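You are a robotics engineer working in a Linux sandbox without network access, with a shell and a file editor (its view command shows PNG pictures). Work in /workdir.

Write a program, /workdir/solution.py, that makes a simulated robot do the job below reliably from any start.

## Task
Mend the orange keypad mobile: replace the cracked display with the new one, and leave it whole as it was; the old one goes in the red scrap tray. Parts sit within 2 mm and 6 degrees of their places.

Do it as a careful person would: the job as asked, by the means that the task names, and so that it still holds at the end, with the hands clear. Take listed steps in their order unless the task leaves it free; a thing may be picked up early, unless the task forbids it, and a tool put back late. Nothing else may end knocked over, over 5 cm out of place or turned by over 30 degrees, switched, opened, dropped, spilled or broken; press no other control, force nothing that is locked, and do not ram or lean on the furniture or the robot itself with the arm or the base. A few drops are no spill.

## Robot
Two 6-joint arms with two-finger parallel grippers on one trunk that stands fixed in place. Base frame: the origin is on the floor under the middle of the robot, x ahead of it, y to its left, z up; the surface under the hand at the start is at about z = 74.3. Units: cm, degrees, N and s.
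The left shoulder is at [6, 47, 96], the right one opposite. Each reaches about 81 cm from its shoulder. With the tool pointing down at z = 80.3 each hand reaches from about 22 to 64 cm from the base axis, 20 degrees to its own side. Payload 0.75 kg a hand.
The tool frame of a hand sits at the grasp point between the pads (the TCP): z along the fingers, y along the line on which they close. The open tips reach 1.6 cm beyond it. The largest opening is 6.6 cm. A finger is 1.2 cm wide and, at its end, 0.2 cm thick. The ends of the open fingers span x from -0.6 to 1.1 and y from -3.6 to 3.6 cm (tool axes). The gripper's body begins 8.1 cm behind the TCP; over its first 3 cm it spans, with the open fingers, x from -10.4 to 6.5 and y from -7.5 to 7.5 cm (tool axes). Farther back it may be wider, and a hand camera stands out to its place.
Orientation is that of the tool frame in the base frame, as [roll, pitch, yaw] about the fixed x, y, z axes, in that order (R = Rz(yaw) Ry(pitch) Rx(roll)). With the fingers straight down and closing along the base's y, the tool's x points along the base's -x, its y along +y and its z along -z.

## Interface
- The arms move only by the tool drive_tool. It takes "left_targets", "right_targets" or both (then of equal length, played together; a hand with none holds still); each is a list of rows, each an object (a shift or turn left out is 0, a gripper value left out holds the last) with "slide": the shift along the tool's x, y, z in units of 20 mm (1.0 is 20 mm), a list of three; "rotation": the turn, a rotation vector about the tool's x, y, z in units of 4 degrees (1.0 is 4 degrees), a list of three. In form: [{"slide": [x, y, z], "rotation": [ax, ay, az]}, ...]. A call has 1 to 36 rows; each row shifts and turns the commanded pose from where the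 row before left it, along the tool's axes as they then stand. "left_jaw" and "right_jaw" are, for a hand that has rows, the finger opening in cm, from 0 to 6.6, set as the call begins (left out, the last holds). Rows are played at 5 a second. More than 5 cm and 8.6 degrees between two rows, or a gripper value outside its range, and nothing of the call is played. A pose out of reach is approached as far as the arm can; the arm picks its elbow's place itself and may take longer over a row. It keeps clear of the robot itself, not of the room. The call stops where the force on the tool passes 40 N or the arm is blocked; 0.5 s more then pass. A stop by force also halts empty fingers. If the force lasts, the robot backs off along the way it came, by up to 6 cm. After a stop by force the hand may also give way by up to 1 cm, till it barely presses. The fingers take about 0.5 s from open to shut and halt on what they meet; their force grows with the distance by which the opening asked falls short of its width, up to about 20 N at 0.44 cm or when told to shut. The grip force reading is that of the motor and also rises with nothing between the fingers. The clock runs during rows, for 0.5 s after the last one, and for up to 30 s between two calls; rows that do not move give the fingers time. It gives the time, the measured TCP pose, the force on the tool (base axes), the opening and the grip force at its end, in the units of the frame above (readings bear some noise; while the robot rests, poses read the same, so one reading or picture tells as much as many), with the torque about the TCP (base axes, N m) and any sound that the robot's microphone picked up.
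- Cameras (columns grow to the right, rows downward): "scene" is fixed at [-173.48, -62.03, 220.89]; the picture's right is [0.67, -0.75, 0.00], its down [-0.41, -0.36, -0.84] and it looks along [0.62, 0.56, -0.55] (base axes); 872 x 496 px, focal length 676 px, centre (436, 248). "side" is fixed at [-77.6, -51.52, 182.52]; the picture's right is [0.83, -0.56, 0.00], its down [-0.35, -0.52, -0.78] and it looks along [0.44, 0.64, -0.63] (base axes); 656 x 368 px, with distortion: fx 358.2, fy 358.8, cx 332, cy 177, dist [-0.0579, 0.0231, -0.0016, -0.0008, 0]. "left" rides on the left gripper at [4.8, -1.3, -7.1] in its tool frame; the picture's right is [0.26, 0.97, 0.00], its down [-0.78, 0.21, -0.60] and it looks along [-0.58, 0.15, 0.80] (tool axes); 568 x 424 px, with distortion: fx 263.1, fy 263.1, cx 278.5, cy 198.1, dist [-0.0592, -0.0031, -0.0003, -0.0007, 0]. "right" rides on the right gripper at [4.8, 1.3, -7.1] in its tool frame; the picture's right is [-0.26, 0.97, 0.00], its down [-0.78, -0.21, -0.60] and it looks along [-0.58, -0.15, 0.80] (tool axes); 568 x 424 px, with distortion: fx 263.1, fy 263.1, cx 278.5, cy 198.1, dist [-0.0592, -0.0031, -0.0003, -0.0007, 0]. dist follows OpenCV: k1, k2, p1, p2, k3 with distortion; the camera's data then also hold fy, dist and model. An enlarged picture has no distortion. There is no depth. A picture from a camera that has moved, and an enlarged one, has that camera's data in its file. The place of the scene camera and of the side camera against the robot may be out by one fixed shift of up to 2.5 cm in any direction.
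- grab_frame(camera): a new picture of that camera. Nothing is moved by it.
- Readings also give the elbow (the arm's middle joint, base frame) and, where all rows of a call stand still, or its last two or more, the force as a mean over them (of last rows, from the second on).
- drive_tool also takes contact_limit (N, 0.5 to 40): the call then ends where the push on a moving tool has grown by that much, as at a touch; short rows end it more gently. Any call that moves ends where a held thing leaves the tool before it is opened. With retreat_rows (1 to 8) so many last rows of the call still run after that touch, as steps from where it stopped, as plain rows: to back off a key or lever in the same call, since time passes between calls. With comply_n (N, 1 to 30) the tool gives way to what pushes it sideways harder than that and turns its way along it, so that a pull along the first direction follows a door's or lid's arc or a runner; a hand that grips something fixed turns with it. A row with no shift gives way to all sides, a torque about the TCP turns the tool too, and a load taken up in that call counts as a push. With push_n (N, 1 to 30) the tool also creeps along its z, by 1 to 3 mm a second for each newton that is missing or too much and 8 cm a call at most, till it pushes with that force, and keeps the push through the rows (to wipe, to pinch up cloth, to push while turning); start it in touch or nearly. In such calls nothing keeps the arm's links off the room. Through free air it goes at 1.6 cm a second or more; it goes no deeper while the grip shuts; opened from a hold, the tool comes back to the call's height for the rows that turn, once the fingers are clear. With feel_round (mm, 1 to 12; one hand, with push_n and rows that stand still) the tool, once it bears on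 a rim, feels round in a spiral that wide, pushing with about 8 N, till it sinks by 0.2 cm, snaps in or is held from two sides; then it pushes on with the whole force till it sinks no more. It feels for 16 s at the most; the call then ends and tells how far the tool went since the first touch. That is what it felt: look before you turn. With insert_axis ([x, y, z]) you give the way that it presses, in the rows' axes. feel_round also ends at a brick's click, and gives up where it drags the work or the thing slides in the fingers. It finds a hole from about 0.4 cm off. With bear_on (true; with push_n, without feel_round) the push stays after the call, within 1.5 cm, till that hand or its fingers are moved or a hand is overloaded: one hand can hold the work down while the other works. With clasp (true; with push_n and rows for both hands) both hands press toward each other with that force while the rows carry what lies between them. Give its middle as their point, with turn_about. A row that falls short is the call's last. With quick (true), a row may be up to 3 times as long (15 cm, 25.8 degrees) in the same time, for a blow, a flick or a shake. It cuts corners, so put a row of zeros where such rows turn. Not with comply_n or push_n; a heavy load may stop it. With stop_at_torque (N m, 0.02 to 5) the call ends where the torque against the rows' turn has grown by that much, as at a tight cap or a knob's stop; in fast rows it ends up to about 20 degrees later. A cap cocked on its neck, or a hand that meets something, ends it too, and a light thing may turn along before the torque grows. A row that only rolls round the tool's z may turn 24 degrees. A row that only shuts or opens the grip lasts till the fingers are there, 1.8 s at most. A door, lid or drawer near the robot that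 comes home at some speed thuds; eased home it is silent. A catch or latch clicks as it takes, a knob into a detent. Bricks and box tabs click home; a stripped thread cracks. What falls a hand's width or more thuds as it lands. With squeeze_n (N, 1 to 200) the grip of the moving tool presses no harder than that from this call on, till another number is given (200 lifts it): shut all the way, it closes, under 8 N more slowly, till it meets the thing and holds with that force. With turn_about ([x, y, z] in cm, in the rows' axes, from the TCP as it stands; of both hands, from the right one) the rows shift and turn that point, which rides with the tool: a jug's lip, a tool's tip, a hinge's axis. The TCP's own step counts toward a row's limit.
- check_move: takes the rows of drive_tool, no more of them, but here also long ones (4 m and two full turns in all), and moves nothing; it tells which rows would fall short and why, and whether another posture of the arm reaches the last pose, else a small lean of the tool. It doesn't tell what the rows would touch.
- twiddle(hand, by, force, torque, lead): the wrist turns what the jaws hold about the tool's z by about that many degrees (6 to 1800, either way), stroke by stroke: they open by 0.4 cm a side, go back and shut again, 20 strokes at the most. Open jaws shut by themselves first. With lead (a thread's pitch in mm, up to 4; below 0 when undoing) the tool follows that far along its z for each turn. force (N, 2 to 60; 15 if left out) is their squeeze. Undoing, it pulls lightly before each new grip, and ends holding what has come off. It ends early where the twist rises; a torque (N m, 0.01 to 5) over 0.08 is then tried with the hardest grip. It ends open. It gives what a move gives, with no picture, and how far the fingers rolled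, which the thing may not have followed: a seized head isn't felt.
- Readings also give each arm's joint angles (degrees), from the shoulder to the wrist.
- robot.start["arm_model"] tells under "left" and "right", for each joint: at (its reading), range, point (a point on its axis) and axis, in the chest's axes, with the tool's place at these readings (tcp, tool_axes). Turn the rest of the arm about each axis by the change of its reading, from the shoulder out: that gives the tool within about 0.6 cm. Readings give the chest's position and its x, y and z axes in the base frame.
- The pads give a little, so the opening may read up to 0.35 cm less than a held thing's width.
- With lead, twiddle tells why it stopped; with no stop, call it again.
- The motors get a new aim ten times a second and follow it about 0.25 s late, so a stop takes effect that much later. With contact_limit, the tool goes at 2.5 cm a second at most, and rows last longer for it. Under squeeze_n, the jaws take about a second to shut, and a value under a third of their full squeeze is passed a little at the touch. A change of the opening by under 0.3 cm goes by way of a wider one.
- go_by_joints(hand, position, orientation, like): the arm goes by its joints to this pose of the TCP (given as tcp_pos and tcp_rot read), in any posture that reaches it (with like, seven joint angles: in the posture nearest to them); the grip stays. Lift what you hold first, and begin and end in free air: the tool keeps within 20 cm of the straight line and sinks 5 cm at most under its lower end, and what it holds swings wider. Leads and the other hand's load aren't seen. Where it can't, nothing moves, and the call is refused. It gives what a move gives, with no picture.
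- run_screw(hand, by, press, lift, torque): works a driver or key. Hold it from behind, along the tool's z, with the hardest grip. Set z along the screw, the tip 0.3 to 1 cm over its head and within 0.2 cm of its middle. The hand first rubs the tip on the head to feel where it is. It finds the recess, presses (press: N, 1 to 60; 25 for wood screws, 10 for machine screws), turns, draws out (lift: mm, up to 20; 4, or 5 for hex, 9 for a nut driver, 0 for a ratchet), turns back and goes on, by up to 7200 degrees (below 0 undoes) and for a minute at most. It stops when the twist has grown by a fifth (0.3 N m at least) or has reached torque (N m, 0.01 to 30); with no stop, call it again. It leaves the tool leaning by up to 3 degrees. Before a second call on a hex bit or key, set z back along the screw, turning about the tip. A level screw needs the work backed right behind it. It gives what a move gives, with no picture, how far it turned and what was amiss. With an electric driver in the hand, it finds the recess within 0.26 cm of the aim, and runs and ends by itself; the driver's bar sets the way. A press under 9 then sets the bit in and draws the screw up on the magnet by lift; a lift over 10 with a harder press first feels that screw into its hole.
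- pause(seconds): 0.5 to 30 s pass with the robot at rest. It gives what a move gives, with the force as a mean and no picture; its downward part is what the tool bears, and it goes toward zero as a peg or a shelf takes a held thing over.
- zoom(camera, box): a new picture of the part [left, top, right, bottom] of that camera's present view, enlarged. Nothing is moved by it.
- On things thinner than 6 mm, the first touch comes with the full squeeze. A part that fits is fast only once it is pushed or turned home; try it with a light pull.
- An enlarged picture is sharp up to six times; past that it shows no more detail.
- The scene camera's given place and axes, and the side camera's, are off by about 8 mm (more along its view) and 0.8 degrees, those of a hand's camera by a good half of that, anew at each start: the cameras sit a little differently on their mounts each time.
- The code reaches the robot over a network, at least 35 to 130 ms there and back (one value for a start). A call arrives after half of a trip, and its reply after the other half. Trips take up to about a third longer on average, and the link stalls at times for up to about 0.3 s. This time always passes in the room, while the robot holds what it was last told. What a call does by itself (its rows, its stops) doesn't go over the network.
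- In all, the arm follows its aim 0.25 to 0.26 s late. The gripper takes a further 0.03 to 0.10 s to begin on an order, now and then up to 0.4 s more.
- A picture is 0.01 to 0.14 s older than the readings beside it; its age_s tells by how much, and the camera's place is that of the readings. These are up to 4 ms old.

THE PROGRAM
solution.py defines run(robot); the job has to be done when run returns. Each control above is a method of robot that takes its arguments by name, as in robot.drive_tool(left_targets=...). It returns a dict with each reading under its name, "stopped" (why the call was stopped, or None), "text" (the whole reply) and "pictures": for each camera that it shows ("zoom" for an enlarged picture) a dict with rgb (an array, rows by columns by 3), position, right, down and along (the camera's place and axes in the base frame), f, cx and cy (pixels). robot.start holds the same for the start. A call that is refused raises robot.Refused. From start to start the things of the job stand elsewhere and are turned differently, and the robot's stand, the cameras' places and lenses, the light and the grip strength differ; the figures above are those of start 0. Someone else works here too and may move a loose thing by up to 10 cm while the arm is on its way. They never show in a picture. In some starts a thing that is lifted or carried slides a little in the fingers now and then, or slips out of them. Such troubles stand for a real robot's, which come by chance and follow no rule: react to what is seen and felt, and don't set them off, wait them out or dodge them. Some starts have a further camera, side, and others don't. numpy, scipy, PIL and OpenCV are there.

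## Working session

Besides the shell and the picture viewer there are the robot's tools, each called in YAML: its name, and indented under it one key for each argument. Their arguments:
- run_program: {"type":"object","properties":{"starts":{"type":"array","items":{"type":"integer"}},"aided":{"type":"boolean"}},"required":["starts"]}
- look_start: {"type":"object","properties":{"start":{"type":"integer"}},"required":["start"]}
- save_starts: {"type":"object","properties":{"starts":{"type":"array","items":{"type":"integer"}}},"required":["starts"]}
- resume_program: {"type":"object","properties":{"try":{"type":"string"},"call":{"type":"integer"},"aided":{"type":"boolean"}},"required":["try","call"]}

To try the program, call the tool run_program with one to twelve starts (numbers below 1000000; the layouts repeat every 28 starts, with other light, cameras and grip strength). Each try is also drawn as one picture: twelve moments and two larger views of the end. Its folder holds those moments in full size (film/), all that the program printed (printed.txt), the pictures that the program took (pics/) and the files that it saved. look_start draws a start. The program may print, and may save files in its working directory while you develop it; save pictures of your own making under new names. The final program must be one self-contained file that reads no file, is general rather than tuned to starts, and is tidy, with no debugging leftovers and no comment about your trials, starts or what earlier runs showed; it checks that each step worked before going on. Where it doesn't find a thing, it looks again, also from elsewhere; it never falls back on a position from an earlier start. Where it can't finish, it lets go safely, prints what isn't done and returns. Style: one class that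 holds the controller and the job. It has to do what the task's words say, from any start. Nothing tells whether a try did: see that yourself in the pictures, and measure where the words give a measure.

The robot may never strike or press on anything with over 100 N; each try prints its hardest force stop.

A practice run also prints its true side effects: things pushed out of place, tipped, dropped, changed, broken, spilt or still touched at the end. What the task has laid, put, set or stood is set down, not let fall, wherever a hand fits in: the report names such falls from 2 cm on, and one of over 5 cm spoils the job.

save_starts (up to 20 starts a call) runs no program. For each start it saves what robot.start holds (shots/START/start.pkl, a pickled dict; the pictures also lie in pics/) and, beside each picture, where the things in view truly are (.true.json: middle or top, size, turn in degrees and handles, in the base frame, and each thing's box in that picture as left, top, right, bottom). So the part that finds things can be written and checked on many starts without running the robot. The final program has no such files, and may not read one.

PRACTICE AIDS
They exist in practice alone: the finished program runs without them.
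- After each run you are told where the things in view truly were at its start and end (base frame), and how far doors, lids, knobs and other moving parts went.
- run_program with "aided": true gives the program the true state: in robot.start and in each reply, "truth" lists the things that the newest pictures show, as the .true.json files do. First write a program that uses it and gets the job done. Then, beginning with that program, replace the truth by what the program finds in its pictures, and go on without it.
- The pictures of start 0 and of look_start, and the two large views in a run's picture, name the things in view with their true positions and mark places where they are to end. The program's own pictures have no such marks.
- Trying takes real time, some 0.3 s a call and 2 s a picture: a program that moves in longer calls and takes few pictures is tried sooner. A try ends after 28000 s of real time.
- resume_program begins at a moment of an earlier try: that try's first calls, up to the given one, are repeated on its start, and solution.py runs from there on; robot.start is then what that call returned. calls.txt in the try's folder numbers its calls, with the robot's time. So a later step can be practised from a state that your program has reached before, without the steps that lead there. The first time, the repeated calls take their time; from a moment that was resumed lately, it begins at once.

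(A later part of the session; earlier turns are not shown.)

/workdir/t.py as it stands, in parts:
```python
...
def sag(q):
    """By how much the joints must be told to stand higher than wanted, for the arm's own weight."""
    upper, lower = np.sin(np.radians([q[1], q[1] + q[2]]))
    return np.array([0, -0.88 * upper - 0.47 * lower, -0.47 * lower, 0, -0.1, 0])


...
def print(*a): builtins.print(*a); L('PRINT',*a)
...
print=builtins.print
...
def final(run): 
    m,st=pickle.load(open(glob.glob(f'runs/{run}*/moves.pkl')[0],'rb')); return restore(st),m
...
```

```bash
cd /workdir && cat src/dev.py src/off.py build.sh off.sh rep.py; ls runs runs/* | tail -40
```

```text
# ================= development wrapper
import pickle,time,builtins,traceback
np.set_printoptions(precision=2,suppress=True,linewidth=220)
def L(*a):
    with open('log.txt','a') as f: builtins.print(*a,file=f)
def print(*a): builtins.print(*a); L('PRINT',*a)
WORDS=(('cover','back cover'),('frame','middle frame'),('board','main board'),('battery','battery'),('speaker','speaker'),('camera','camera module'),('old','cracked'),('new','new display'),('shell','front shell'),('tray','scrap tray'))
class Spy:
    def __init__(s,r): s.r=r; s.start=r.start; s.Refused=r.Refused; s.n=0; s.last=r.start; s.time=0; s.truth=r.start.get('truth'); s.shot=None
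    def __getattr__(s,name):
        f=getattr(s.r,name)
        def call(**k):
            s.n+=1; r=f(**k); s.time=r.get('time',s.time)
            if name in ('grab_frame','zoom'): s.shot=list(r['pictures'].values())[0]; s.truth=r.get('truth')
            else: s.last=r
            extra=[l[:250] for l in r['text'].split('\n') if l.startswith(('heard','stopped','row')) ]
            if r.get('stopped') or extra: L('  !',s.time,r.get('stopped'),extra)
            return r
        return call
def overlay(pic,scene,moving,text):
    im=np.clip(pic.rgb,0,255).astype(np.uint8).copy()
    for c in cv2.findContours(pic.hidden,cv2.RETR_LIST,cv2.CHAIN_APPROX_SIMPLE)[0]: cv2.polylines(im,[c],True,(120,120,0))
    e=visible_edges(pic,scene,moving)
    if len(e.X):
        r,found,_=edge_offsets(pic,e,2)
        for uv,g in zip(e.uv,found&(abs(r)<1)): cv2.circle(im,tuple(int(v) for v in uv.round()),1,(0,255,0) if g else (255,0,255),-1)
    cv2.putText(im,text,(3,14),0,.5,(255,255,0)); return im
class Dev(Mender):
    def __init__(s,robot):
        s.nv=0; s.moves=[]; s.origin=None; super().__init__(Spy(robot))
        t=s.true().get('shell'); s.origin=t and t['centre']
    def true(s):
        tr=s.robot.truth; out={}
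        for t in (tr.get('things',[]) if isinstance(tr,dict) else tr or []):
            for key,word in WORDS:
                if 'centre' in t and word in t['name']: out[key]=t
        return out
    def T(s,name):
        t=s.true().get(name); o=s.origin
        if not t or not o: return ''
        return f"TRUE {o[1]-t['centre'][1]:.1f},{t['centre'][0]-o[0]:.1f} z{t['foot_top_z'][0]-76.3:.1f}..{t['foot_top_z'][1]-76.3:.1f} y{t['yaw']+90:.0f} t{t.get('tilt')}"
    def state(s): return dict(estimate=s.estimate,covariance=s.covariance,arms=[{k:(v.name if k=='held' and v else v) for k,v in vars(a).items()} for a in s.arms],active=s.active and s.active.side,
        parts={n:dict(T=p.T,place=p.place,**({'grip':{**vars(p.grip),'arm':p.grip.arm.side}} if hasattr(p,'grip') else {})) for n,p in s.parts.items()},clutter=s.clutter.astype('f2'),mat_seen=s.mat_seen,off_mat=s.off_mat,clicks=s.clicks)
    def photograph(s,arm,box=None):
        pic=super().photograph(arm,box); s.nv+=1; pic.no=s.nv; shot=dict(s.robot.shot); shot['rgb']=cv2.imencode('.png',shot['rgb'])[1]
        import zlib; open(f'p{s.nv:03d}.pkl','wb').write(zlib.compress(pickle.dumps(dict(shot=shot,side=arm.side,state=s.state(),truth=s.true(),origin=s.origin)),1))
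        return pic
    def save(s,pic,scene,moving,tag): cv2.imwrite(f'v{pic.no:03d}{tag}.jpg',overlay(pic,scene,moving,f'{pic.no} {tag}')[:,:,::-1])
    def fix(s,arm,pic,span=.3,guess=None):
        before=s.tip(arm); ok=super().fix(arm,pic,span,guess); sc=s.scene(s.view(arm)); mv=[0]+[i+1 for i,p in enumerate(s.known()) if p.place=='seat']
        e=visible_edges(pic,sc,mv); n=0
        if len(e.X): r,f,_=edge_offsets(pic,e,2); n=int((f&(abs(r)<1)).sum())
        L(f'   p{pic.no} fix',arm.side[0],'ok' if ok else 'FAILED',f'{n}/{len(e.X)} jump',gap(before,s.tip(arm)),'tip',s.tip(arm)[:3,3]); s.save(pic,sc,mv,'fix'); return ok
    def measure(s,arm,pic,part,*a,**k):
        f=super().measure(arm,pic,part,*a,**k); sc=s.scene(s.view(arm),but=part)
        L(f'   p{pic.no} see {part.name}','ok' if f.good else 'BAD',f'sh{f.share:.2f} n{f.count} col{f.colours:.2f}',untwist(f.pose),'d',untwist(inv(part.T)@f.pose),s.T(part.name)); s.save(pic,sc+[(part.shape,f.T)],[len(sc)],part.name); return f
    def calibrate(s,arm):
        m=arm.mount; ok=super().calibrate(arm); L('mount',arm.side,ok,arm.mount[:3,3]-m[:3,3]); return ok
    def glide(s,arm,goals,step=1.5,opening=None,touching=False):
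        q0=arm.q; super().glide(arm,goals,step,opening,touching); e=gap(goals[-1],s.tip(arm))
        s.moves.append((arm.side,step,touching,q0,s.joints(arm,goals[-1]),arm.q,inverse(arm,arm.aim),e))
        if s.verbose and arm.held: L('      ->',untwist(inv(arm.held.seat)@arm.held.T),'aim',untwist(inv(arm.held.seat)@goals[-1]@arm.grasp)[:3],'F',s.robot.last[arm.side+'_force'])
    verbose=False
    def insert(s,arm):
        L('  insert',s.robot.time); s.verbose=True
        try: return super().insert(arm)
        finally: s.verbose=False
    def pick(s,part,grip):
        L(f'== pick {part.name} from {part.place} t={s.robot.time} call {s.robot.n} cpu {time.process_time():.0f}',grip.arm.side,'at',grip.T[:3,3],'dir %.0f lean %.0f cost %.1f'%(heading(grip.T),np.degrees(np.arcsin(grip.T[2,0])),grip.cost))
        ok=super().pick(part,grip); a=grip.arm
        if ok: L('  held w',a.opening,'grasp off',untwist(grip.T@a.grasp),'clicks',s.clicks)
        return ok
    def carry(s,arm,goal): L('  carry to',untwist(goal)); super().carry(arm,goal)
    def let_go(s,arm,place): L('  let go',untwist(arm.held.T),'F',s.robot.last[arm.side+'_force']); super().let_go(arm,place)
    def bear_down(s,arm,d): super().bear_down(arm,d); L('  bear',d,'tip',s.tip(arm)[:3,3],'F',s.robot.last[arm.side+'_force'],'clicks',s.clicks)
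    def dump(s):
        for a in s.arms: L(a.side,'friction',a.friction,'bias',a.bias)
        L('END t',s.robot.time,'calls',s.robot.n,'pics',s.nv,'cpu %.0f'%time.process_time(),'jig',s.estimate[:4]); pickle.dump((s.moves,s.state()),open('moves.pkl','wb'))
def run(robot):
    S=Dev(robot)
    try: S.work()
    except Exception: print(traceback.format_exc())
    finally: S.dump()
import zlib,glob,sys
def L(*a): builtins.print(*a)
print=builtins.print
def restore(st,start=0):
    d=pickle.load(open(f'shots/{start}/start.pkl','rb'))
    S=Mender(Record(start=d,Refused=ValueError)); S.estimate=st['estimate']; S.covariance=st['covariance']
    for a,b in zip(S.arms,st['arms']): a.__dict__.update(b); a.held=a.held and S.parts[a.held]
    by={a.side:a for a in S.arms}; S.active=by.get(st['active']); S.by=by
    for n,p in st['parts'].items():
        S.parts[n].__dict__.update(p)
        if 'grip' in p: S.parts[n].grip=Record(**{**p['grip'],'arm':by[p['grip']['arm']]})
    S.clutter=st['clutter'].astype('f4'); S.mat_seen=st['mat_seen']; S.off_mat=st.get('off_mat',S.off_mat); S.clicks=st['clicks']
    return S
def load(run,no):
    d=pickle.loads(zlib.decompress(open(glob.glob(f'runs/{run}*/p{no:03d}.pkl')[0],'rb').read()))
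    S=restore(d['state']); arm=S.by[d['side']]; d['shot']['rgb']=cv2.imdecode(d['shot']['rgb'],-1)
    pic=picture(d['shot'],arm.gain); pic.hidden=finger_mask(pic,arm.mount,arm.opening); pic.raw=d['shot']['rgb']; pic.truth=d['truth']; pic.origin=d['origin']; pic.no=no
    return S,arm,pic
def final(run): 
    m,st=pickle.load(open(glob.glob(f'runs/{run}*/moves.pkl')[0],'rb')); return restore(st),m
def rect(pic,T,z,xr,yr,s=80,step=1):
    xs=np.arange(xr[0],xr[1],1/s); ys=np.arange(yr[1],yr[0],-1/s)
    im=np.clip(sample(pic.rgb,project(pic,apply(T,np.stack([*np.meshgrid(xs,ys),np.full((len(ys),len(xs)),z)],-1)))),0,255).astype('u1')
    for x in np.arange(np.ceil(xr[0]),xr[1],step):
        u=int(round((x-xr[0])*s)); im[::6,min(u,im.shape[1]-1)]=(255,0,0); cv2.putText(im,f'{x:g}',(u+2,11),0,.4,(255,255,0))
    for y in np.arange(np.ceil(yr[0]+1e-6),yr[1],step):
        v=int(round((yr[1]-y)*s)); im[min(v,len(im)-1),::6]=(255,0,0); cv2.putText(im,f'{y:g}',(2,v-2),0,.4,(255,255,0))
    return im
def tile(ims,cols,out='m.png'):
    h=max(i.shape[0] for i in ims);w=max(i.shape[1] for i in ims); rows=(len(ims)+cols-1)//cols
    M=np.zeros((rows*h,cols*w,3),np.uint8)
    for k,i in enumerate(ims): M[k//cols*h:k//cols*h+i.shape[0],k%cols*w:k%cols*w+i.shape[1]]=i
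    cv2.imwrite(out,M[:,:,::-1])
def mapimg(S,extra=(),s=2,text=''):
    H=S.heights(extra=extra,surroundings=False); im=np.zeros(H.shape+(3,),'u1'); c=S.clutter
    im[np.isnan(c)]=(40,40,40); im[c<.3]=(60,110,170); im[c>=.3]=(150,60,60); im[S.off_mat>0]//=2
    m=H>MAT+.05; im[m]=np.clip(120+(H[m,None]+2)*30,0,255)
    im=cv2.resize(im[::-1],None,fx=s,fy=s,interpolation=0); cv2.putText(im,text,(3,14),0,.5,(255,255,0)); return im
# sh build.sh [final | extra.py]
if [ "$1" = final ]; then cat src/1_base.py src/2_class.py > solution.py; else cat src/1_base.py src/2_class.py src/dev.py $1 > solution.py; fi
python3 -m py_compile solution.py
cat src/1_base.py src/2_class.py src/dev.py src/off.py > t.py; cat >> t.py; python3 t.py
def rep(f,a,b,n=1):
    f='src/'+{1:'1_base.py',2:'2_class.py',3:'dev.py'}[f]; s=open(f).read(); assert s.count(a)>=1,('missing',a); assert n==0 or s.count(a)==n,('count',s.count(a),a); open(f,'w').write(s.replace(a,b))
def meth(name,new,f='src/2_class.py',ind='    '):
    import re
    s=open(f).read(); m=re.search(r'^%sdef %s\(.*?(?=^%s(def |@|# ---)|^\S|\Z)'%(ind,name,ind),s,re.S|re.M) if ind else re.search(r'^def %s\(.*?\n(?=^\S)'%name,s,re.S|re.M)
    old=m.group(0); tail=old[len(old.rstrip('\n')):]
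    open(f,'w').write(s[:m.start()]+(new.strip('\n')+tail if new else '')+s[m.end():])
def func(name,new): meth(name,new,'src/1_base.py','')
v029speaker.jpg
v030fix.jpg
v031speaker.jpg
v032speaker.jpg
v033fix.jpg
v034camera.jpg
v035fix.jpg
v036camera.jpg
v037camera.jpg
v038fix.jpg
v039frame.jpg
v040fix.jpg
v041fix.jpg
v042fix.jpg
v043fix.jpg
v044frame.jpg
v045fix.jpg
v046frame.jpg
v047fix.jpg
v048frame.jpg
v049fix.jpg
v050frame.jpg
v051fix.jpg
v052frame.jpg
v053fix.jpg
v054frame.jpg
v055fix.jpg
v056frame.jpg
v057fix.jpg
v058frame.jpg
v059fix.jpg
v060frame.jpg
v061fix.jpg
v062frame.jpg
v063fix.jpg
v064frame.jpg
v065fix.jpg
v066frame.jpg
v067fix.jpg
v068frame.jpg
```

```bash
cd /workdir && ls runs; head -c 9000 runs/024*/log.txt; sh off.sh <<'E'
S,m=final('024')
for side,step,touch,q0,qt,q,qc,e in m[:70]:
    if step<=.5: print(side[0],step,int(touch),'q',q[:3].round(0),'want',(qt-q0),'lead',(qc-qt-sag(qt))[:5],'res',(qc-q-sag(q))[:5],'e',e[:3])
E
```

```text
003_start0
004_start0
005_start0
006_start0
007_start0
007_start1
008_start0
009_start0
010_start0
011_start0
012_start0
013_start0
014_start0
015_start0
016_start0
016_start1
016_start2
016_start3
016_start4
016_start5
016_start6
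016_start7
017_start0
018_start0
019_start0
020_start0
021_start0
022_start0
023_start0
024_start0
mount left True [-0.39 -0.09 -0.14]
   p3 fix l ok 755/832 jump [-0.58 -0.06  0.6   0.15 -2.04  1.25] tip [-1.31  0.42 18.02]
   p4 fix l ok 788/804 jump [ 0.13 -0.02 -0.07  0.24  0.29  0.09] tip [2.11 1.22 9.5 ]
mount right True [-0.53  0.17 -0.59]
   p7 fix r ok 793/796 jump [ 0.15  0.52 -0.04  0.32  0.36 -1.94] tip [ 2.15  0.39 17.68]
   p8 fix r ok 649/651 jump [ 0.11  0.08 -0.03 -0.13  0.05 -0.11] tip [ 0.97 -0.62  8.08]
   p9 fix r ok 444/468 jump [ 0.2  -0.13 -0.04 -0.    0.31 -0.16] tip [20.94  1.73 14.78]
   p10 see tray ok sh0.94 n50 col0.33 [20.08 -6.23 -2.05 -0.04 -0.02 -1.22] d [ 0.08  0.02 -0.05 -0.04 -0.02 -1.22] TRUE 20.1,-6.2 z-2.0..0.4 y179 t0
   p11 see new ok sh0.45 n73 col0.85 [15.73  6.18 -1.99 -0.06 -0.14  5.4 ] d [-0.02 -0.07  0.01 -0.06 -0.14  5.4 ] TRUE 15.9,6.1 z-2.0..-0.3 y1 t13
   p11 see new ok sh0.96 n156 col0.93 [ 15.91   6.07  -1.61  -0.2  -12.58   1.23] d [  0.16  -0.18   0.39  -0.2  -12.58   1.23] TRUE 15.9,6.1 z-2.0..-0.3 y1 t13
   p11 see new BAD sh0.23 n41 col0.56 [  15.89    6.13   -1.98    0.07   -0.12 -176.94] d [   0.14   -0.12    0.02    0.07   -0.12 -176.94] TRUE 15.9,6.1 z-2.0..-0.3 y1 t13
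   p11 see new ok sh0.48 n88 col0.64 [  15.91    6.06   -1.58   19.36   -0.7  -177.67] d [   0.16   -0.19    0.42   19.36   -0.7  -177.67] TRUE 15.9,6.1 z-2.0..-0.3 y1 t13
   p12 fix r ok 319/338 jump [ 0.29 -0.02 -0.01 -0.05 -0.12 -0.07] tip [ 20.74 -13.04  14.76]
   p13 fix r ok 251/253 jump [ 0.03 -0.08 -0.08 -0.12  0.08  0.03] tip [  6.65 -15.59  15.11]
   p14 fix l ok 508/510 jump [ 0.1  -0.06 -0.02  0.11 -0.02 -0.08] tip [ -4.45 -10.72  15.67]
   p15 fix l ok 588/621 jump [-0.02 -0.1  -0.07 -0.08  0.06 -0.01] tip [-9.02  8.33 16.22]
== pick cover from seat t=77.3 call 33 cpu 30 left at [0.  0.  0.4] dir 0 lean 15 cost 0.0
   p16 fix l ok 719/732 jump [ 0.03  0.07  0.09  0.07 -0.02 -0.01] tip [0.42 0.04 5.05]
  ! 92.3 None ['heard: pop']
   p17 see cover ok sh1.00 n481 col0.36 [ 0.35  0.32  3.24  0.85 -0.48 -0.27] d [ 0.04  0.01  0.01  0.19 -0.05 -0.01] TRUE 0.4,0.3 z3.1..4.2 y0 t1
  held w 5.31 grasp off [-0.21 -0.01 -0.46  0.01  0.51 -0.09] clicks 1
  carry to [-1.5  -8.75 -2.    0.    0.    0.  ]
   p18 fix l ok 89/105 jump [-0.01  0.01 -0.04 -0.04  0.01  0.03] tip [-1.04 -8.58  0.81]
   p19 see cover ok sh1.00 n481 col0.39 [-1.23 -8.58 -0.04  0.48 -0.51 -0.01] d [ 0.    0.    0.01 -0.04 -0.08  0.03] TRUE -1.2,-8.6 z-0.1..0.9 y0 t1
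  let go [-1.4  -8.57 -2.01  0.41 -0.18  0.11] F [-2.0, 2.4, 5.7]
   p20 see cover ok sh1.00 n528 col0.50 [-1.41 -8.57 -2.03  0.02 -0.13  0.11] d [-0.01 -0.   -0.03 -0.4   0.05  0.01] TRUE -1.4,-8.6 z-2.0..-1.1 y0 t0
== pick battery from seat t=105.6 call 53 cpu 33 left at [0.   0.   0.69] dir 0 lean 15 cost 0.0
   p21 fix l ok 363/421 jump [-0.01 -0.01  0.   -0.18  0.11  0.03] tip [-2.71 -0.15  4.  ]
   p22 see battery ok sh0.78 n141 col0.50 [-2.55  0.26  2.88 -0.05  0.76 -0.22] d [ 0.02  0.04  0.06 -0.42  1.08 -0.08] TRUE -2.6,0.3 z2.9..4.0 y0 t0
  held w 3.88 grasp off [-0.25 -0.03 -0.32 -0.49  1.36 -0.11] clicks 1
  carry to [ 9. -8. -2.  0.  0.  0.]
   p23 fix l FAILED 0/0 jump [0. 0. 0. 0. 0. 0.] tip [ 9.49 -7.81  1.12]
   p24 see battery ok sh0.79 n142 col0.58 [ 9.26 -7.82  0.14  0.5   0.06 -0.15] d [-0.    0.    0.02 -0.14 -0.01 -0.05] TRUE 9.3,-7.7 z0.1..1.3 y0 t1
  let go [ 9.22 -7.9  -1.93  0.42 -0.42 -0.12] F [-5.2, 7.8, 1.7]
   p25 see battery ok sh0.86 n177 col0.47 [ 9.22 -7.93 -2.04 -0.26  0.35 -0.13] d [ 0.01 -0.03 -0.1  -0.69  0.77 -0.01] TRUE 9.2,-7.8 z-2.0..-1.0 y0 t0
== pick speaker from seat t=130.4 call 72 cpu 35 right at [0.   0.   0.67] dir 180 lean 15 cost 0.7
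   p26 fix r FAILED 78/493 jump [0. 0. 0. 0. 0. 0.] tip [3.09 0.16 4.51]
   p27 fix r ok 535/617 jump [-0.5  -0.04 -0.13  0.64 -0.59 -0.16] tip [2.59 0.11 4.38]
PRINT Trying again: the fingers missed the speaker.
== pick speaker from seat t=153.1 call 84 cpu 38 right at [0.   0.   0.67] dir 180 lean 15 cost 0.0
   p28 fix r ok 306/492 jump [-0.02 -0.01  0.13  0.41  0.21 -0.03] tip [3.13 0.08 4.09]
   p29 see speaker ok sh0.65 n74 col0.43 [ 2.92  0.34  3.11  0.23 -0.15 -0.02] d [-0.05 -0.01  0.21 -0.42 -0.87 -0.09] TRUE 2.9,0.4 z3.2..4.3 y0 t1
   p29 see speaker ok sh0.82 n93 col0.43 [ 2.9   0.34  3.15 -0.07  1.05 -0.04] d [-0.08 -0.01  0.26 -0.71  0.33 -0.12] TRUE 2.9,0.4 z3.2..4.3 y0 t1
  held w 2.88 grasp off [ 0.04 -0.02 -0.11 -0.99  0.34 -0.13] clicks 1
  carry to [10.5 -0.5 -2.   0.   0.   0. ]
   p30 fix r ok 155/170 jump [ 0.01  0.14  0.05  0.03  0.05 -0.07] tip [10.32 -0.25  1.95]
   p31 see speaker ok sh0.76 n86 col0.49 [10.37 -0.26  1.21  0.28 -0.18 -0.49] d [ 0.01  0.    0.04  0.04 -0.8  -0.14] TRUE 10.4,-0.3 z1.2..2.2 y0 t1
  let go [10.26 -0.3  -1.96  0.43  0.15 -0.17] F [-3.0, -2.9, 1.6]
   p32 see speaker ok sh0.97 n117 col0.60 [10.28 -0.26 -2.02  0.89  0.07 -0.06] d [ 0.02  0.05 -0.06  0.46 -0.08  0.11] TRUE 10.3,-0.3 z-2.0..-1.0 y0 t0
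== pick camera from seat t=174.9 call 102 cpu 40 right at [-0.08  0.    0.67] dir 180 lean 15 cost 0.0
   p33 fix r ok 207/312 jump [-0.04 -0.05  0.01 -0.17 -0.11 -0.06] tip [ 4.76 -0.19  4.11]
   p34 see camera BAD sh0.00 n0 col0.11 [4.84 0.38 2.83 0.66 0.42 0.17] d [ 0.  0.  0. -0. -0. -0.] TRUE 4.8,0.4 z2.9..3.9 y0 t1
   p34 see camera BAD sh0.00 n0 col0.17 [  5.01   0.38   2.91   0.66 -10.57  -0.01] d [  0.17  -0.     0.09  -0.02 -11.    -0.11] TRUE 4.8,0.4 z2.9..3.9 y0 t1
  held w 1.12 grasp off [ 0.29 -0.06 -0.24 -0.57 -0.25  0.08] clicks 1
  carry to [10.5   4.75 -2.    0.    0.    0.  ]
   p35 fix r ok 217/223 jump [-0.    0.05  0.05  0.06  0.03  0.04] tip [9.52 5.41 3.01]
   p36 see camera BAD sh0.00 n0 col0.10 [ 9.87  5.37  2.09  0.99  0.68 -0.29] d [ 0. -0. -0.  0.  0. -0.] TRUE 9.8,5.4 z2.2..3.2 y0 t1
   p36 see camera BAD sh0.00 n0 col0.10 [ 9.87  5.37  2.09  0.99  0.68 -0.29] d [ 0. -0. -0.  0.  0. -0.] TRUE 9.8,5.4 z2.2..3.2 y0 t1
  let go [10.22  4.87 -2.1   0.42  0.18 -0.03] F [-3.5, -1.7, 3.8]
   p37 see camera ok sh0.51 n52 col0.41 [10.17  4.88 -2.22  0.08  1.66  0.08] d [-0.06  0.01 -0.13 -0.34  1.48  0.11] TRUE 10.2,4.9 z-2.0..-1.1 y0 t0
== pick frame from seat t=198.8 call 121 cpu 43 left at [0.  0.  0.6] dir 0 lean 15 cost 0.7
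   p38 fix l ok 460/516 jump [-0.01  0.02 -0.02  0.03  0.04  0.02] tip [-0.15 -0.12  2.98]
  ! 215.6 None ['heard: pop']
   p39 see frame ok sh0.88 n229 col0.47 [ 0.19  0.25  2.06  0.93 -0.59  0.04] d [-0.01  0.03  0.01  0.47 -0.36  0.16] TRUE 0.2,0.2 z2.0..3.6 y0 t1
  held w 5.36 grasp off [ 0.03 -0.01 -0.11  0.45 -0.29  0.16] clicks 0
  carry to [-5.25  8.5  -2.    0.    0.    0.  ]
   p40 fix l ok 87/130 jump [-0.03 -0.07 -0.03  0.14 -0.05 -0.19] tip [-4.95  8.53  0.62]
  carry to [ -6.  -15.5  -2.    0.    0.    0. ]
   p41 fix l FAILED 0/0 jump [0. 0. 0. 0. 0. 0.] tip [ -5.7  -15.24   0.8 ]
  carry to [  6.  -15.5  -2.    0.    0.    0. ]
   p42 fix l FAILED 0/0 jump [0. 0. 0. 0. 0. 0.] tip [  5.94 -15.06   0.45]
PRINT Trying again: there is no room on the mat for the middle frame.
PRINT Backing off: there is no room on the mat for the middle frame.
  let go [  6.16 -14.93  -0.39   0.98  -0.91  -0.21] F [-0.3, 0.0, 1.7]
   p43 fix l ok 77/86 jump [-0.03  0.07  0.03  0.11  0.02 -0.01] tip [  8.5  -13.2    9.97]
   p44 see frame ok sh0.85 n373 col0.83 [  6.11 -14.9   -2.03  -0.37  -0.16  -0.2 ] d [-0.14 -0.15 -0.03 -0.37 -0.16 -0.2 ] TRUE 6.2,-14.9 z-2.0..-0.6 y0 t0
   p44 see frame BAD sh0.36 n156 col0.45 [  6.14 -14.9   -1.99   0.18   0.6  179.78] d [ -0.11  -0.15   0.01   0.18   0.6  179.78] TRUE 6.2,-14.9 z-2.0..-0.6 y0 t0
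   p44 see frame BAD sh0.40 n177 col0.47 [  6.12 -14.96  -2.1    0.92   5.68 179.64] d [ -0.13  -0.21  -0.1    0.92   5.68 179.64] TRUE 6.2,-14.9 z-2.0..-0.6 y0 t0
PRINT Trying again: there is no way to move the middle frame.
   p45 fix l ok 71/71 jump [ 0.01 -0.02  0.01 -0.06 -0.03  0.06] tip [  8.77 -13.27   9.96]
   p46 see frame ok sh0.86 n373 col0.83 [  6.19 -14.84  -1.78  -0.39  -0.17  -0.14] d [-0.06 -0.09  0.22 -0.39 -0.17 -0.14] TRUE 6.2,-14.9 z-2.0..-0.6 y0 t0
   p46 see frame BAD sh0.41 n178 col0.45 [  6.2  -14.84  -1.79   0.22   1.1  179.84] d [ -0.05  -0.09   0.21   0.22   1.1  179.84] TRUE 6.2,-14.9 z-2.0..-0.6 y0 t0
   p46 see frame BAD sh0.40 n176 col0.46 [  6.2  -14.89  -1.84   0.57   5.9  179.72] d [ -0.05  -0.14   0.16   0.57   5.9  179.72] TRUE 6.2,-14.9 z-2.0..-0.6 y0 t0
PRINT Trying again: there is no way to move the middle frame.
   p47 fix l ok 71/71 jump [-0.    0.02  0.01  0.02 -0.02 -0.  ] tip [  8.7  -13.22  10.12]
   p48 see frame ok sh0.86 n373 col0.83 [  6.17 -14.9   -1.83  -0.41  -0.16  -0.13] d [-0.08  0.1   0.17 -0.41 -0.16 -0.13] TRUE 6.2,-14.9 z-2.0..-0.6 y0 t0
   p48 see frame BAD sh0.41 n178 col0.46 [  6.18 -14.91  -1.83   0.23   1.09 179.85] d [ -0.07   0.09   0.17   0.23   1.09 179.85] TRUE 6.2,-14.9 z-2.0..-0.6 y0 t0
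   p48 see frame BAD sh0.41 n178 col0.46 [  6.17 -14.96  -1.9    0.83   5.51 179.72] d [ -0.08   0.04   0.1    0.83   5.51 179.72] TRUE 6.2,-14.9 z-2.0..-0.6 y0 t0
PRINT Trying again: there is no way to move the l 0.5 0 q [-44.  60.  52.] want [ 0.25  2.08  0.38 -0.09 -1.21  0.34] lead [-0.    1.05  0.31 -0.01 -0.27] res [ 0.24  1.47  0.57 -0.1  -0.5 ] e [ 0.28 -0.04  0.56]
l 0.5 0 q [-44.  60.  52.] want [ 0.25  0.43  0.26 -0.08 -0.24  0.03] lead [ 0.04  1.14  0.52 -0.14 -0.32] res [ 0.21  1.6   0.71 -0.2  -0.37] e [0.25 0.04 0.56]
l 0.5 1 q [-44.  60.  52.] want [ 0.17  1.28  0.44 -0.21 -1.09  0.32] lead [ 0.04  1.24  0.56 -0.27 -0.33] res [ 0.16  1.78  0.88  0.06 -0.4 ] e [0.38 0.07 0.74]
l 0.5 1 q [-44.  60.  53.] want [ 0.12  0.54  0.31  0.33 -0.07 -0.07] lead [ 0.05  1.24  0.56  0.45 -0.14] res [ 0.18  1.7   0.6   0.09 -0.05] e [0.14 0.11 0.48]
l 0.5 1 q [-44.  60.  53.] want [ 0.13  0.47  0.03 -0.35  0.09 -0.05] lead [ 0.06  1.24  0.13 -0.32  0.19] res [ 0.21  1.74 -0.04 -0.1   0.33] e [ 0.23 -0.07  0.44]
l 0.3 1 q [-44.  59.  51.] want [ 0.   -0.98 -0.36  0.19  1.3  -0.36] lead [-0.06 -0.76 -0.5   0.29  0.32] res [-0.   -0.63  0.46  0.12 -0.02] e [0.31 0.3  0.64]
l 0.5 1 q [-50.  51.  78.] want [ 0.07  1.45  0.27 -0.37 -0.96  0.51] lead [-0.    1.33  0.59 -0.36 -0.31] res [ 0.06  1.64  0.73  0.23 -0.06] e [0.35 0.07 0.39]
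l 0.5 1 q [-50.  51.  78.] want [ 0.06  0.3   0.14  0.59  0.24 -0.32] lead [0.   1.33 0.53 0.45 0.32] res [0.09 1.6  0.59 0.17 0.14] e [0.05 0.02 0.24]
l 0.3 1 q [-50.  51.  78.] want [ 0.08  1.17  0.07 -0.57 -1.06  0.51] lead [-0.01  1.33  0.14 -0.36 -0.31] res [ 0.03  1.86  0.31  0.04 -0.23] e [0.35 0.12 0.59]
l 0.3 1 q [-50.  52.  78.] want [ 0.05  0.84  0.16  0.31 -0.22 -0.41] lead [-0.03  1.33  0.31  0.43 -0.2 ] res [-0.02  1.74  0.41  0.07 -0.24] e [0.09 0.18 0.39]
l 0.5 1 q [-50.  49.  77.] want [ 0.   -2.35 -0.14  0.74  2.41 -0.97] lead [-0.04 -0.76 -0.29  0.45  0.32] res [-0.08 -0.35  0.56  0.29 -0.49] e [0.29 0.27 0.73]
l 0.5 0 q [-42.  56.  60.] want [ 0.06  1.39  0.24  0.16 -1.57  0.46] lead [-0.01  1.43  0.43  0.32 -0.29] res [ 0.07  1.48  0.73  0.24 -0.45] e [0.13 0.05 0.2 ]
l 0.5 1 q [-42.  57.  60.] want [ 0.08  0.92  0.53 -0.27 -1.22  0.42] lead [-0.    1.44  0.53 -0.27 -0.33] res [ 0.1   1.6   0.98  0.09 -0.8 ] e [ 0.27 -0.05  0.39]
l 0.5 1 q [-42.  57.  60.] want [ 0.1   0.16  0.44  0.36 -0.47 -0.08] lead [ 0.08  1.44  0.53  0.45 -0.33] res [ 0.22  1.51  1.    0.47 -0.5 ] e [0.27 0.07 0.31]
l 0.5 1 q [-42.  57.  60.] want [ 0.14  0.06  0.47  0.03 -0.17  0.33] lead [ 0.08  1.22  0.53  0.21 -0.33] res [ 0.21  1.27  0.98  0.21 -0.42] e [0.26 0.1  0.29]
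l 0.3 1 q [-42.  56.  59.] want [ 0.   -1.04 -0.31  0.23  1.31 -0.4 ] lead [-0.04 -0.76 -0.5   0.34  0.32] res [-0.01 -0.42  0.31  0.26 -0.33] e [0.24 0.21 0.72]
l 0.5 1 q [-56.  66.  46.] want [ 0.16  0.91  1.35 -0.79 -1.96  0.64] lead [ 0.03  1.44  0.53 -0.27 -0.33] res [ 0.24  1.3   1.4  -0.46 -0.68] e [0.34 0.02 0.31]
l 0.5 1 q [-56.  65.  47.] want [ 0.21 -0.14  0.87 -0.19 -0.35  0.07] lead [ 0.08 -0.76  0.53 -0.27 -0.33] res [ 0.23 -0.08  0.49 -0.21 -0.24] e [ 0.29 -0.01  0.71]
l 0.3 1 q [-56.  67.  47.] want [ 0.15  1.45 -0.02 -0.06 -0.68  0.05] lead [ 0.02  1.44 -0.04  0.   -0.33] res [ 0.09  1.84 -0.18 -0.11  0.01] e [0.17 0.07 0.37]
l 0.3 1 q [-56.  67.  47.] want [ 0.08  0.66 -0.15 -0.14  0.09  0.1 ] lead [ 0.01  1.44 -0.24 -0.14  0.05] res [ 0.09  1.83 -0.15 -0.25  0.16] e [0.21 0.09 0.47]
l 0.5 1 q [-56.  64.  46.] want [ 0.   -1.95 -0.21  0.29  2.13 -0.49] lead [-0.02 -0.76 -0.35  0.26  0.22] res [-0.04 -0.14  0.12  0.01  0.17] e [0.3  0.32 0.92]
r 0.5 0 q [47. 67. 38.] want [-0.72  0.17  3.21  1.16 -2.46 -1.44] lead [-0.23  1.03  0.69  0.22 -0.35] res [-0.06  1.1   1.16 -0.07 -0.17] e [-0.18  0.3   0.38]
r 0.5 0 q [47. 67. 38.] want [ 0.17  0.07  0.47 -0.29  0.18  0.36] lead [ 0.16  0.57  0.78 -0.35  0.35] res [ 0.08  0.63  1.27 -0.37 -0.14] e [-0.13 -0.02  0.32]
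r 0.5 1 q [47. 68. 38.] want [-0.07  0.82  0.8   0.09 -1.53 -0.51] lead [-0.07  1.08  0.88 -0.01 -0.31] res [-0.16  1.14  1.72  0.08 -0.74] e [-0.25  0.14  0.51]
r 0.5 1 q [47. 68. 38.] want [-0.08  0.05  0.84  0.09 -0.43 -0.19] lead [-0.11  0.5   0.88  0.04 -0.31] res [-0.19  0.64  1.81  0.27 -0.61] e [-0.3   0.26  0.65]
r 0.5 1 q [47. 68. 39.] want [-0.08  0.14  0.93  0.24 -0.3  -0.29] lead [-0.1   1.02  0.88  0.15 -0.31] res [-0.17  1.08  1.44 -0.06 -0.45] e [-0.28  0.07  0.4 ]
r 0.5 1 q [47. 67. 36.] want [-0.   -0.46 -0.27 -0.07  0.71  0.16] lead [-0.02 -0.76 -0.5  -0.21  0.25] res [ 0.   -0.73  0.63  0.01  0.02] e [-0.27  0.39  0.66]
r 0.5 0 q [47. 67. 38.] want [-0.12  1.19  0.58  0.15 -1.03 -0.17] lead [-0.09  1.08  0.97 -0.01 -0.31] res [-0.21  1.1   1.17  0.12 -0.6 ] e [-0.05 -0.08  0.1 ]
r 0.5 1 q [47. 68. 38.] want [-0.12  0.77  0.49  0.23 -1.32 -0.38] lead [-0.11  1.09  1.02  0.12 -0.38] res [-0.25  1.33  1.33  0.01 -0.52] e [-0.26 -0.02  0.43]
r 0.5 1 q [47. 68. 38.] want [-0.14  0.24  0.31 -0.11 -0.14  0.18] lead [-0.17  1.09  1.02 -0.28 -0.34] res [-0.24  1.33  0.76 -0.18  0.07] e [-0.08  0.03  0.13]
r 0.3 1 q [47. 67. 36.] want [ 0.   -0.89 -0.42 -0.12  1.28  0.28] lead [-0.02 -0.81 -0.5  -0.21  0.16] res [-0.03 -0.81  0.92 -0.21 -0.3 ] e [-0.4   0.34  0.79]
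r 0.5 1 q [42. 58. 63.] want [-0.1   2.4   1.03  1.23 -3.07 -1.92] lead [-0.05  1.09  1.    0.05 -0.33] res [-0.17  1.13  1.75  0.33 -0.92] e [-0.22  0.14  0.37]
r 0.5 1 q [42. 58. 63.] want [-0.11  0.04  0.75  0.29 -0.59 -0.42] lead [-0.18  0.61  1.    0.05 -0.33] res [-0.26  0.68  1.54  0.24 -0.82] e [-0.16  0.09  0.3 ]
r 0.3 1 q [42. 58. 64.] want [-0.09  0.9   0.53  0.38 -1.29 -0.68] lead [-0.06  1.09  1.    0.05 -0.33] res [-0.17  1.54  1.    0.28 -0.36] e [-0.13  0.07  0.42]
r 0.3 1 q [42. 59. 63.] want [-0.11  0.74 -0.01  0.3  -0.29 -0.5 ] lead [-0.09  1.09  0.18  0.05 -0.33] res [-0.23  1.33  0.66  0.42 -0.52] e [-0.24  0.19  0.44]
r 0.5 1 q [42. 57. 61.] want [ 0.   -2.13 -0.15 -0.49  2.22  0.75] lead [-0.02 -0.71 -0.25 -0.35  0.16] res [-0.02 -0.54  0.9  -0.19  0.07] e [-0.45  0.56  0.77]
r 0.5 0 q [46. 64. 45.] want [-0.34  1.2   0.69  0.07 -1.51 -0.3 ] lead [-0.18  1.18  0.99 -0.12 -0.3 ] res [-0.29  1.32  1.52 -0.06 -0.78] e [-0.18  0.01  0.4 ]
r 0.5 0 q [46. 64. 45.] want [-0.11  0.13  0.53  0.06 -0.49 -0.21] lead [-0.2   1.22  1.09 -0.01 -0.39] res [-0.32  1.27  1.53  0.05 -0.86] e [-0.13 -0.03  0.27]
r 0.5 1 q [46. 65. 45.] want [-0.11  0.85  0.69  0.19 -1.49 -0.43] lead [-0.13  1.23  1.18 -0.02 -0.49] res [-0.27  1.31  1.79  0.23 -0.96] e [-0.17  0.06  0.38]
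r 0.5 1 q [46. 65. 45.] want [-0.13  0.08  0.61  0.25 -0.47 -0.41] lead [-0.23  1.23  1.18  0.02 -0.49] res [-0.33  1.28  1.12  0.21 -0.73] e [ 0.05 -0.12 -0.01]
r 0.5 1 q [46. 65. 45.] want [-0.1   0.05 -0.07  0.19 -0.24 -0.11] lead [-0.23  0.9  -0.35  0.02 -0.49] res [-0.33  0.93 -0.16  0.06 -0.17] e [-0.21  0.1   0.16]
r 0.3 1 q [46. 64. 43.] want [ 0.   -0.96 -0.33 -0.15  1.26  0.3 ] lead [-0.05 -0.71 -0.5  -0.26  0.16] res [-0.08 -0.76  0.99 -0.01 -0.51] e [-0.35  0.37  0.73]
r 0.5 1 q [39. 66. 46.] want [-0.16  2.17  2.64  0.67 -3.41 -1.48] lead [-0.12  1.23  1.18  0.1  -0.49] res [-0.32  1.44  1.07  0.17 -0.23] e [-0.19 -0.04  0.17]
r 0.3 1 q [39. 67. 45.] want [-0.2   0.99 -0.11  0.18 -0.49 -0.59] lead [-0.2   1.23 -0.03  0.   -0.49] res [-0.4   1.33  1.06  0.13 -0.41] e [-0.55  0.41  0.7 ]
r 0.3 1 q [39. 68. 45.] want [-0.21  0.36  1.08  0.16 -0.16 -0.43] lead [-0.2   1.23  1.18 -0.01 -0.34] res [-0.4   1.29  1.65  0.19 -0.37] e [-0.27  0.11  0.3 ]
r 0.5 1 q [39. 66. 43.] want [ 0.   -1.95 -0.19 -0.31  2.08  0.58] lead [-0.07 -0.71 -0.36 -0.3   0.06] res [-0.09 -0.92  1.24 -0.12 -0.74] e [-0.31  0.38  0.61]
```

```bash
cd /workdir && ls -lt dev | head -40; grep -n "cmd *=\|go_by_joints" dev/*.py | head -40; head -12 runs/024*/calls.txt | cut -c1-300; head -5 runs/022*/calls.txt | cut -c1-300
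```

```text
total 132
-rw-r--r-- 1 agent agent  1327 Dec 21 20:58 e16.py
-rw-r--r-- 1 agent agent  3572 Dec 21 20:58 x.py
-rw-r--r-- 1 agent agent  1503 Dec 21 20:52 e15.py
-rw-r--r-- 1 agent agent  3876 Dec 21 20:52 model.py
-rw-r--r-- 1 agent agent   976 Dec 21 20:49 t1.py
-rw-r--r-- 1 agent agent   841 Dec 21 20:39 e14.py
-rw-r--r-- 1 agent agent  3825 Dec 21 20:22 devbase.py
-rw-r--r-- 1 agent agent  1045 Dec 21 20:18 e13.py
-rw-r--r-- 1 agent agent 11344 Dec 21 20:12 core.py
-rw-r--r-- 1 agent agent   699 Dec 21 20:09 ld.py
-rw-r--r-- 1 agent agent 10416 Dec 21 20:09 vis.py
-rw-r--r-- 1 agent agent  1825 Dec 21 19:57 e12.py
-rw-r--r-- 1 agent agent  2054 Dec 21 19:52 e11.py
-rw-r--r-- 1 agent agent  2566 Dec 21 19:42 e10.py
-rw-r--r-- 1 agent agent   528 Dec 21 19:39 e9.py
-rw-r--r-- 1 agent agent  1523 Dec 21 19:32 e8.py
-rw-r--r-- 1 agent agent  1730 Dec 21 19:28 e7.py
-rw-r--r-- 1 agent agent  1097 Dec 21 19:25 e6.py
-rw-r--r-- 1 agent agent   121 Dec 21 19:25 head.py
-rw-r--r-- 1 agent agent   582 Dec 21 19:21 e5.py
-rw-r--r-- 1 agent agent  3881 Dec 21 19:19 dbg.py
-rw-r--r-- 1 agent agent  2112 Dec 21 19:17 vis0.py
-rw-r--r-- 1 agent agent   797 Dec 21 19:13 e4.py
-rw-r--r-- 1 agent agent   619 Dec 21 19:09 e3.py
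-rw-r--r-- 1 agent agent   972 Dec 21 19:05 e2.py
-rw-r--r-- 1 agent agent  1766 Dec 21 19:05 servo0.py
-rw-r--r-- 1 agent agent  1157 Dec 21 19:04 kin.py
-rw-r--r-- 1 agent agent   571 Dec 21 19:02 e1.py
-rw-r--r-- 1 agent agent  2537 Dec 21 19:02 lib0.py
dev/core.py:104:        self.read(self.robot.go_by_joints(hand=arm.side,position=A[:3,3].tolist(),orientation=Ro.from_matrix(A[:3,:3]).as_euler('xyz',degrees=True).tolist()))
dev/core.py:108:        self.read(self.robot.go_by_joints(hand=arm.side,position=A[:3,3].tolist(),orientation=Ro.from_matrix(A[:3,:3]).as_euler('xyz',degrees=True).tolist(),like=np.insert(q,2,0).tolist()))
dev/lib0.py:30:        s.take(s.robot.go_by_joints(hand=s.h,position=[float(a) for a in p],orientation=eul(R)))
1 2.7 s drive_tool
2 5.3 s drive_tool
3 9.4 s drive_tool
4 10.6 s drive_tool
5 10.6 s zoom
6 11.9 s drive_tool
7 11.9 s zoom
8 12.1 s grab_frame
9 19.1 s drive_tool
10 19.1 s grab_frame
11 26.1 s drive_tool
12 33.9 s drive_tool
1 3.5 s go_by_joints
2 5.4 s go_by_joints
3 6.8 s drive_tool
4 6.8 s zoom
5 8.2 s drive_tool
```

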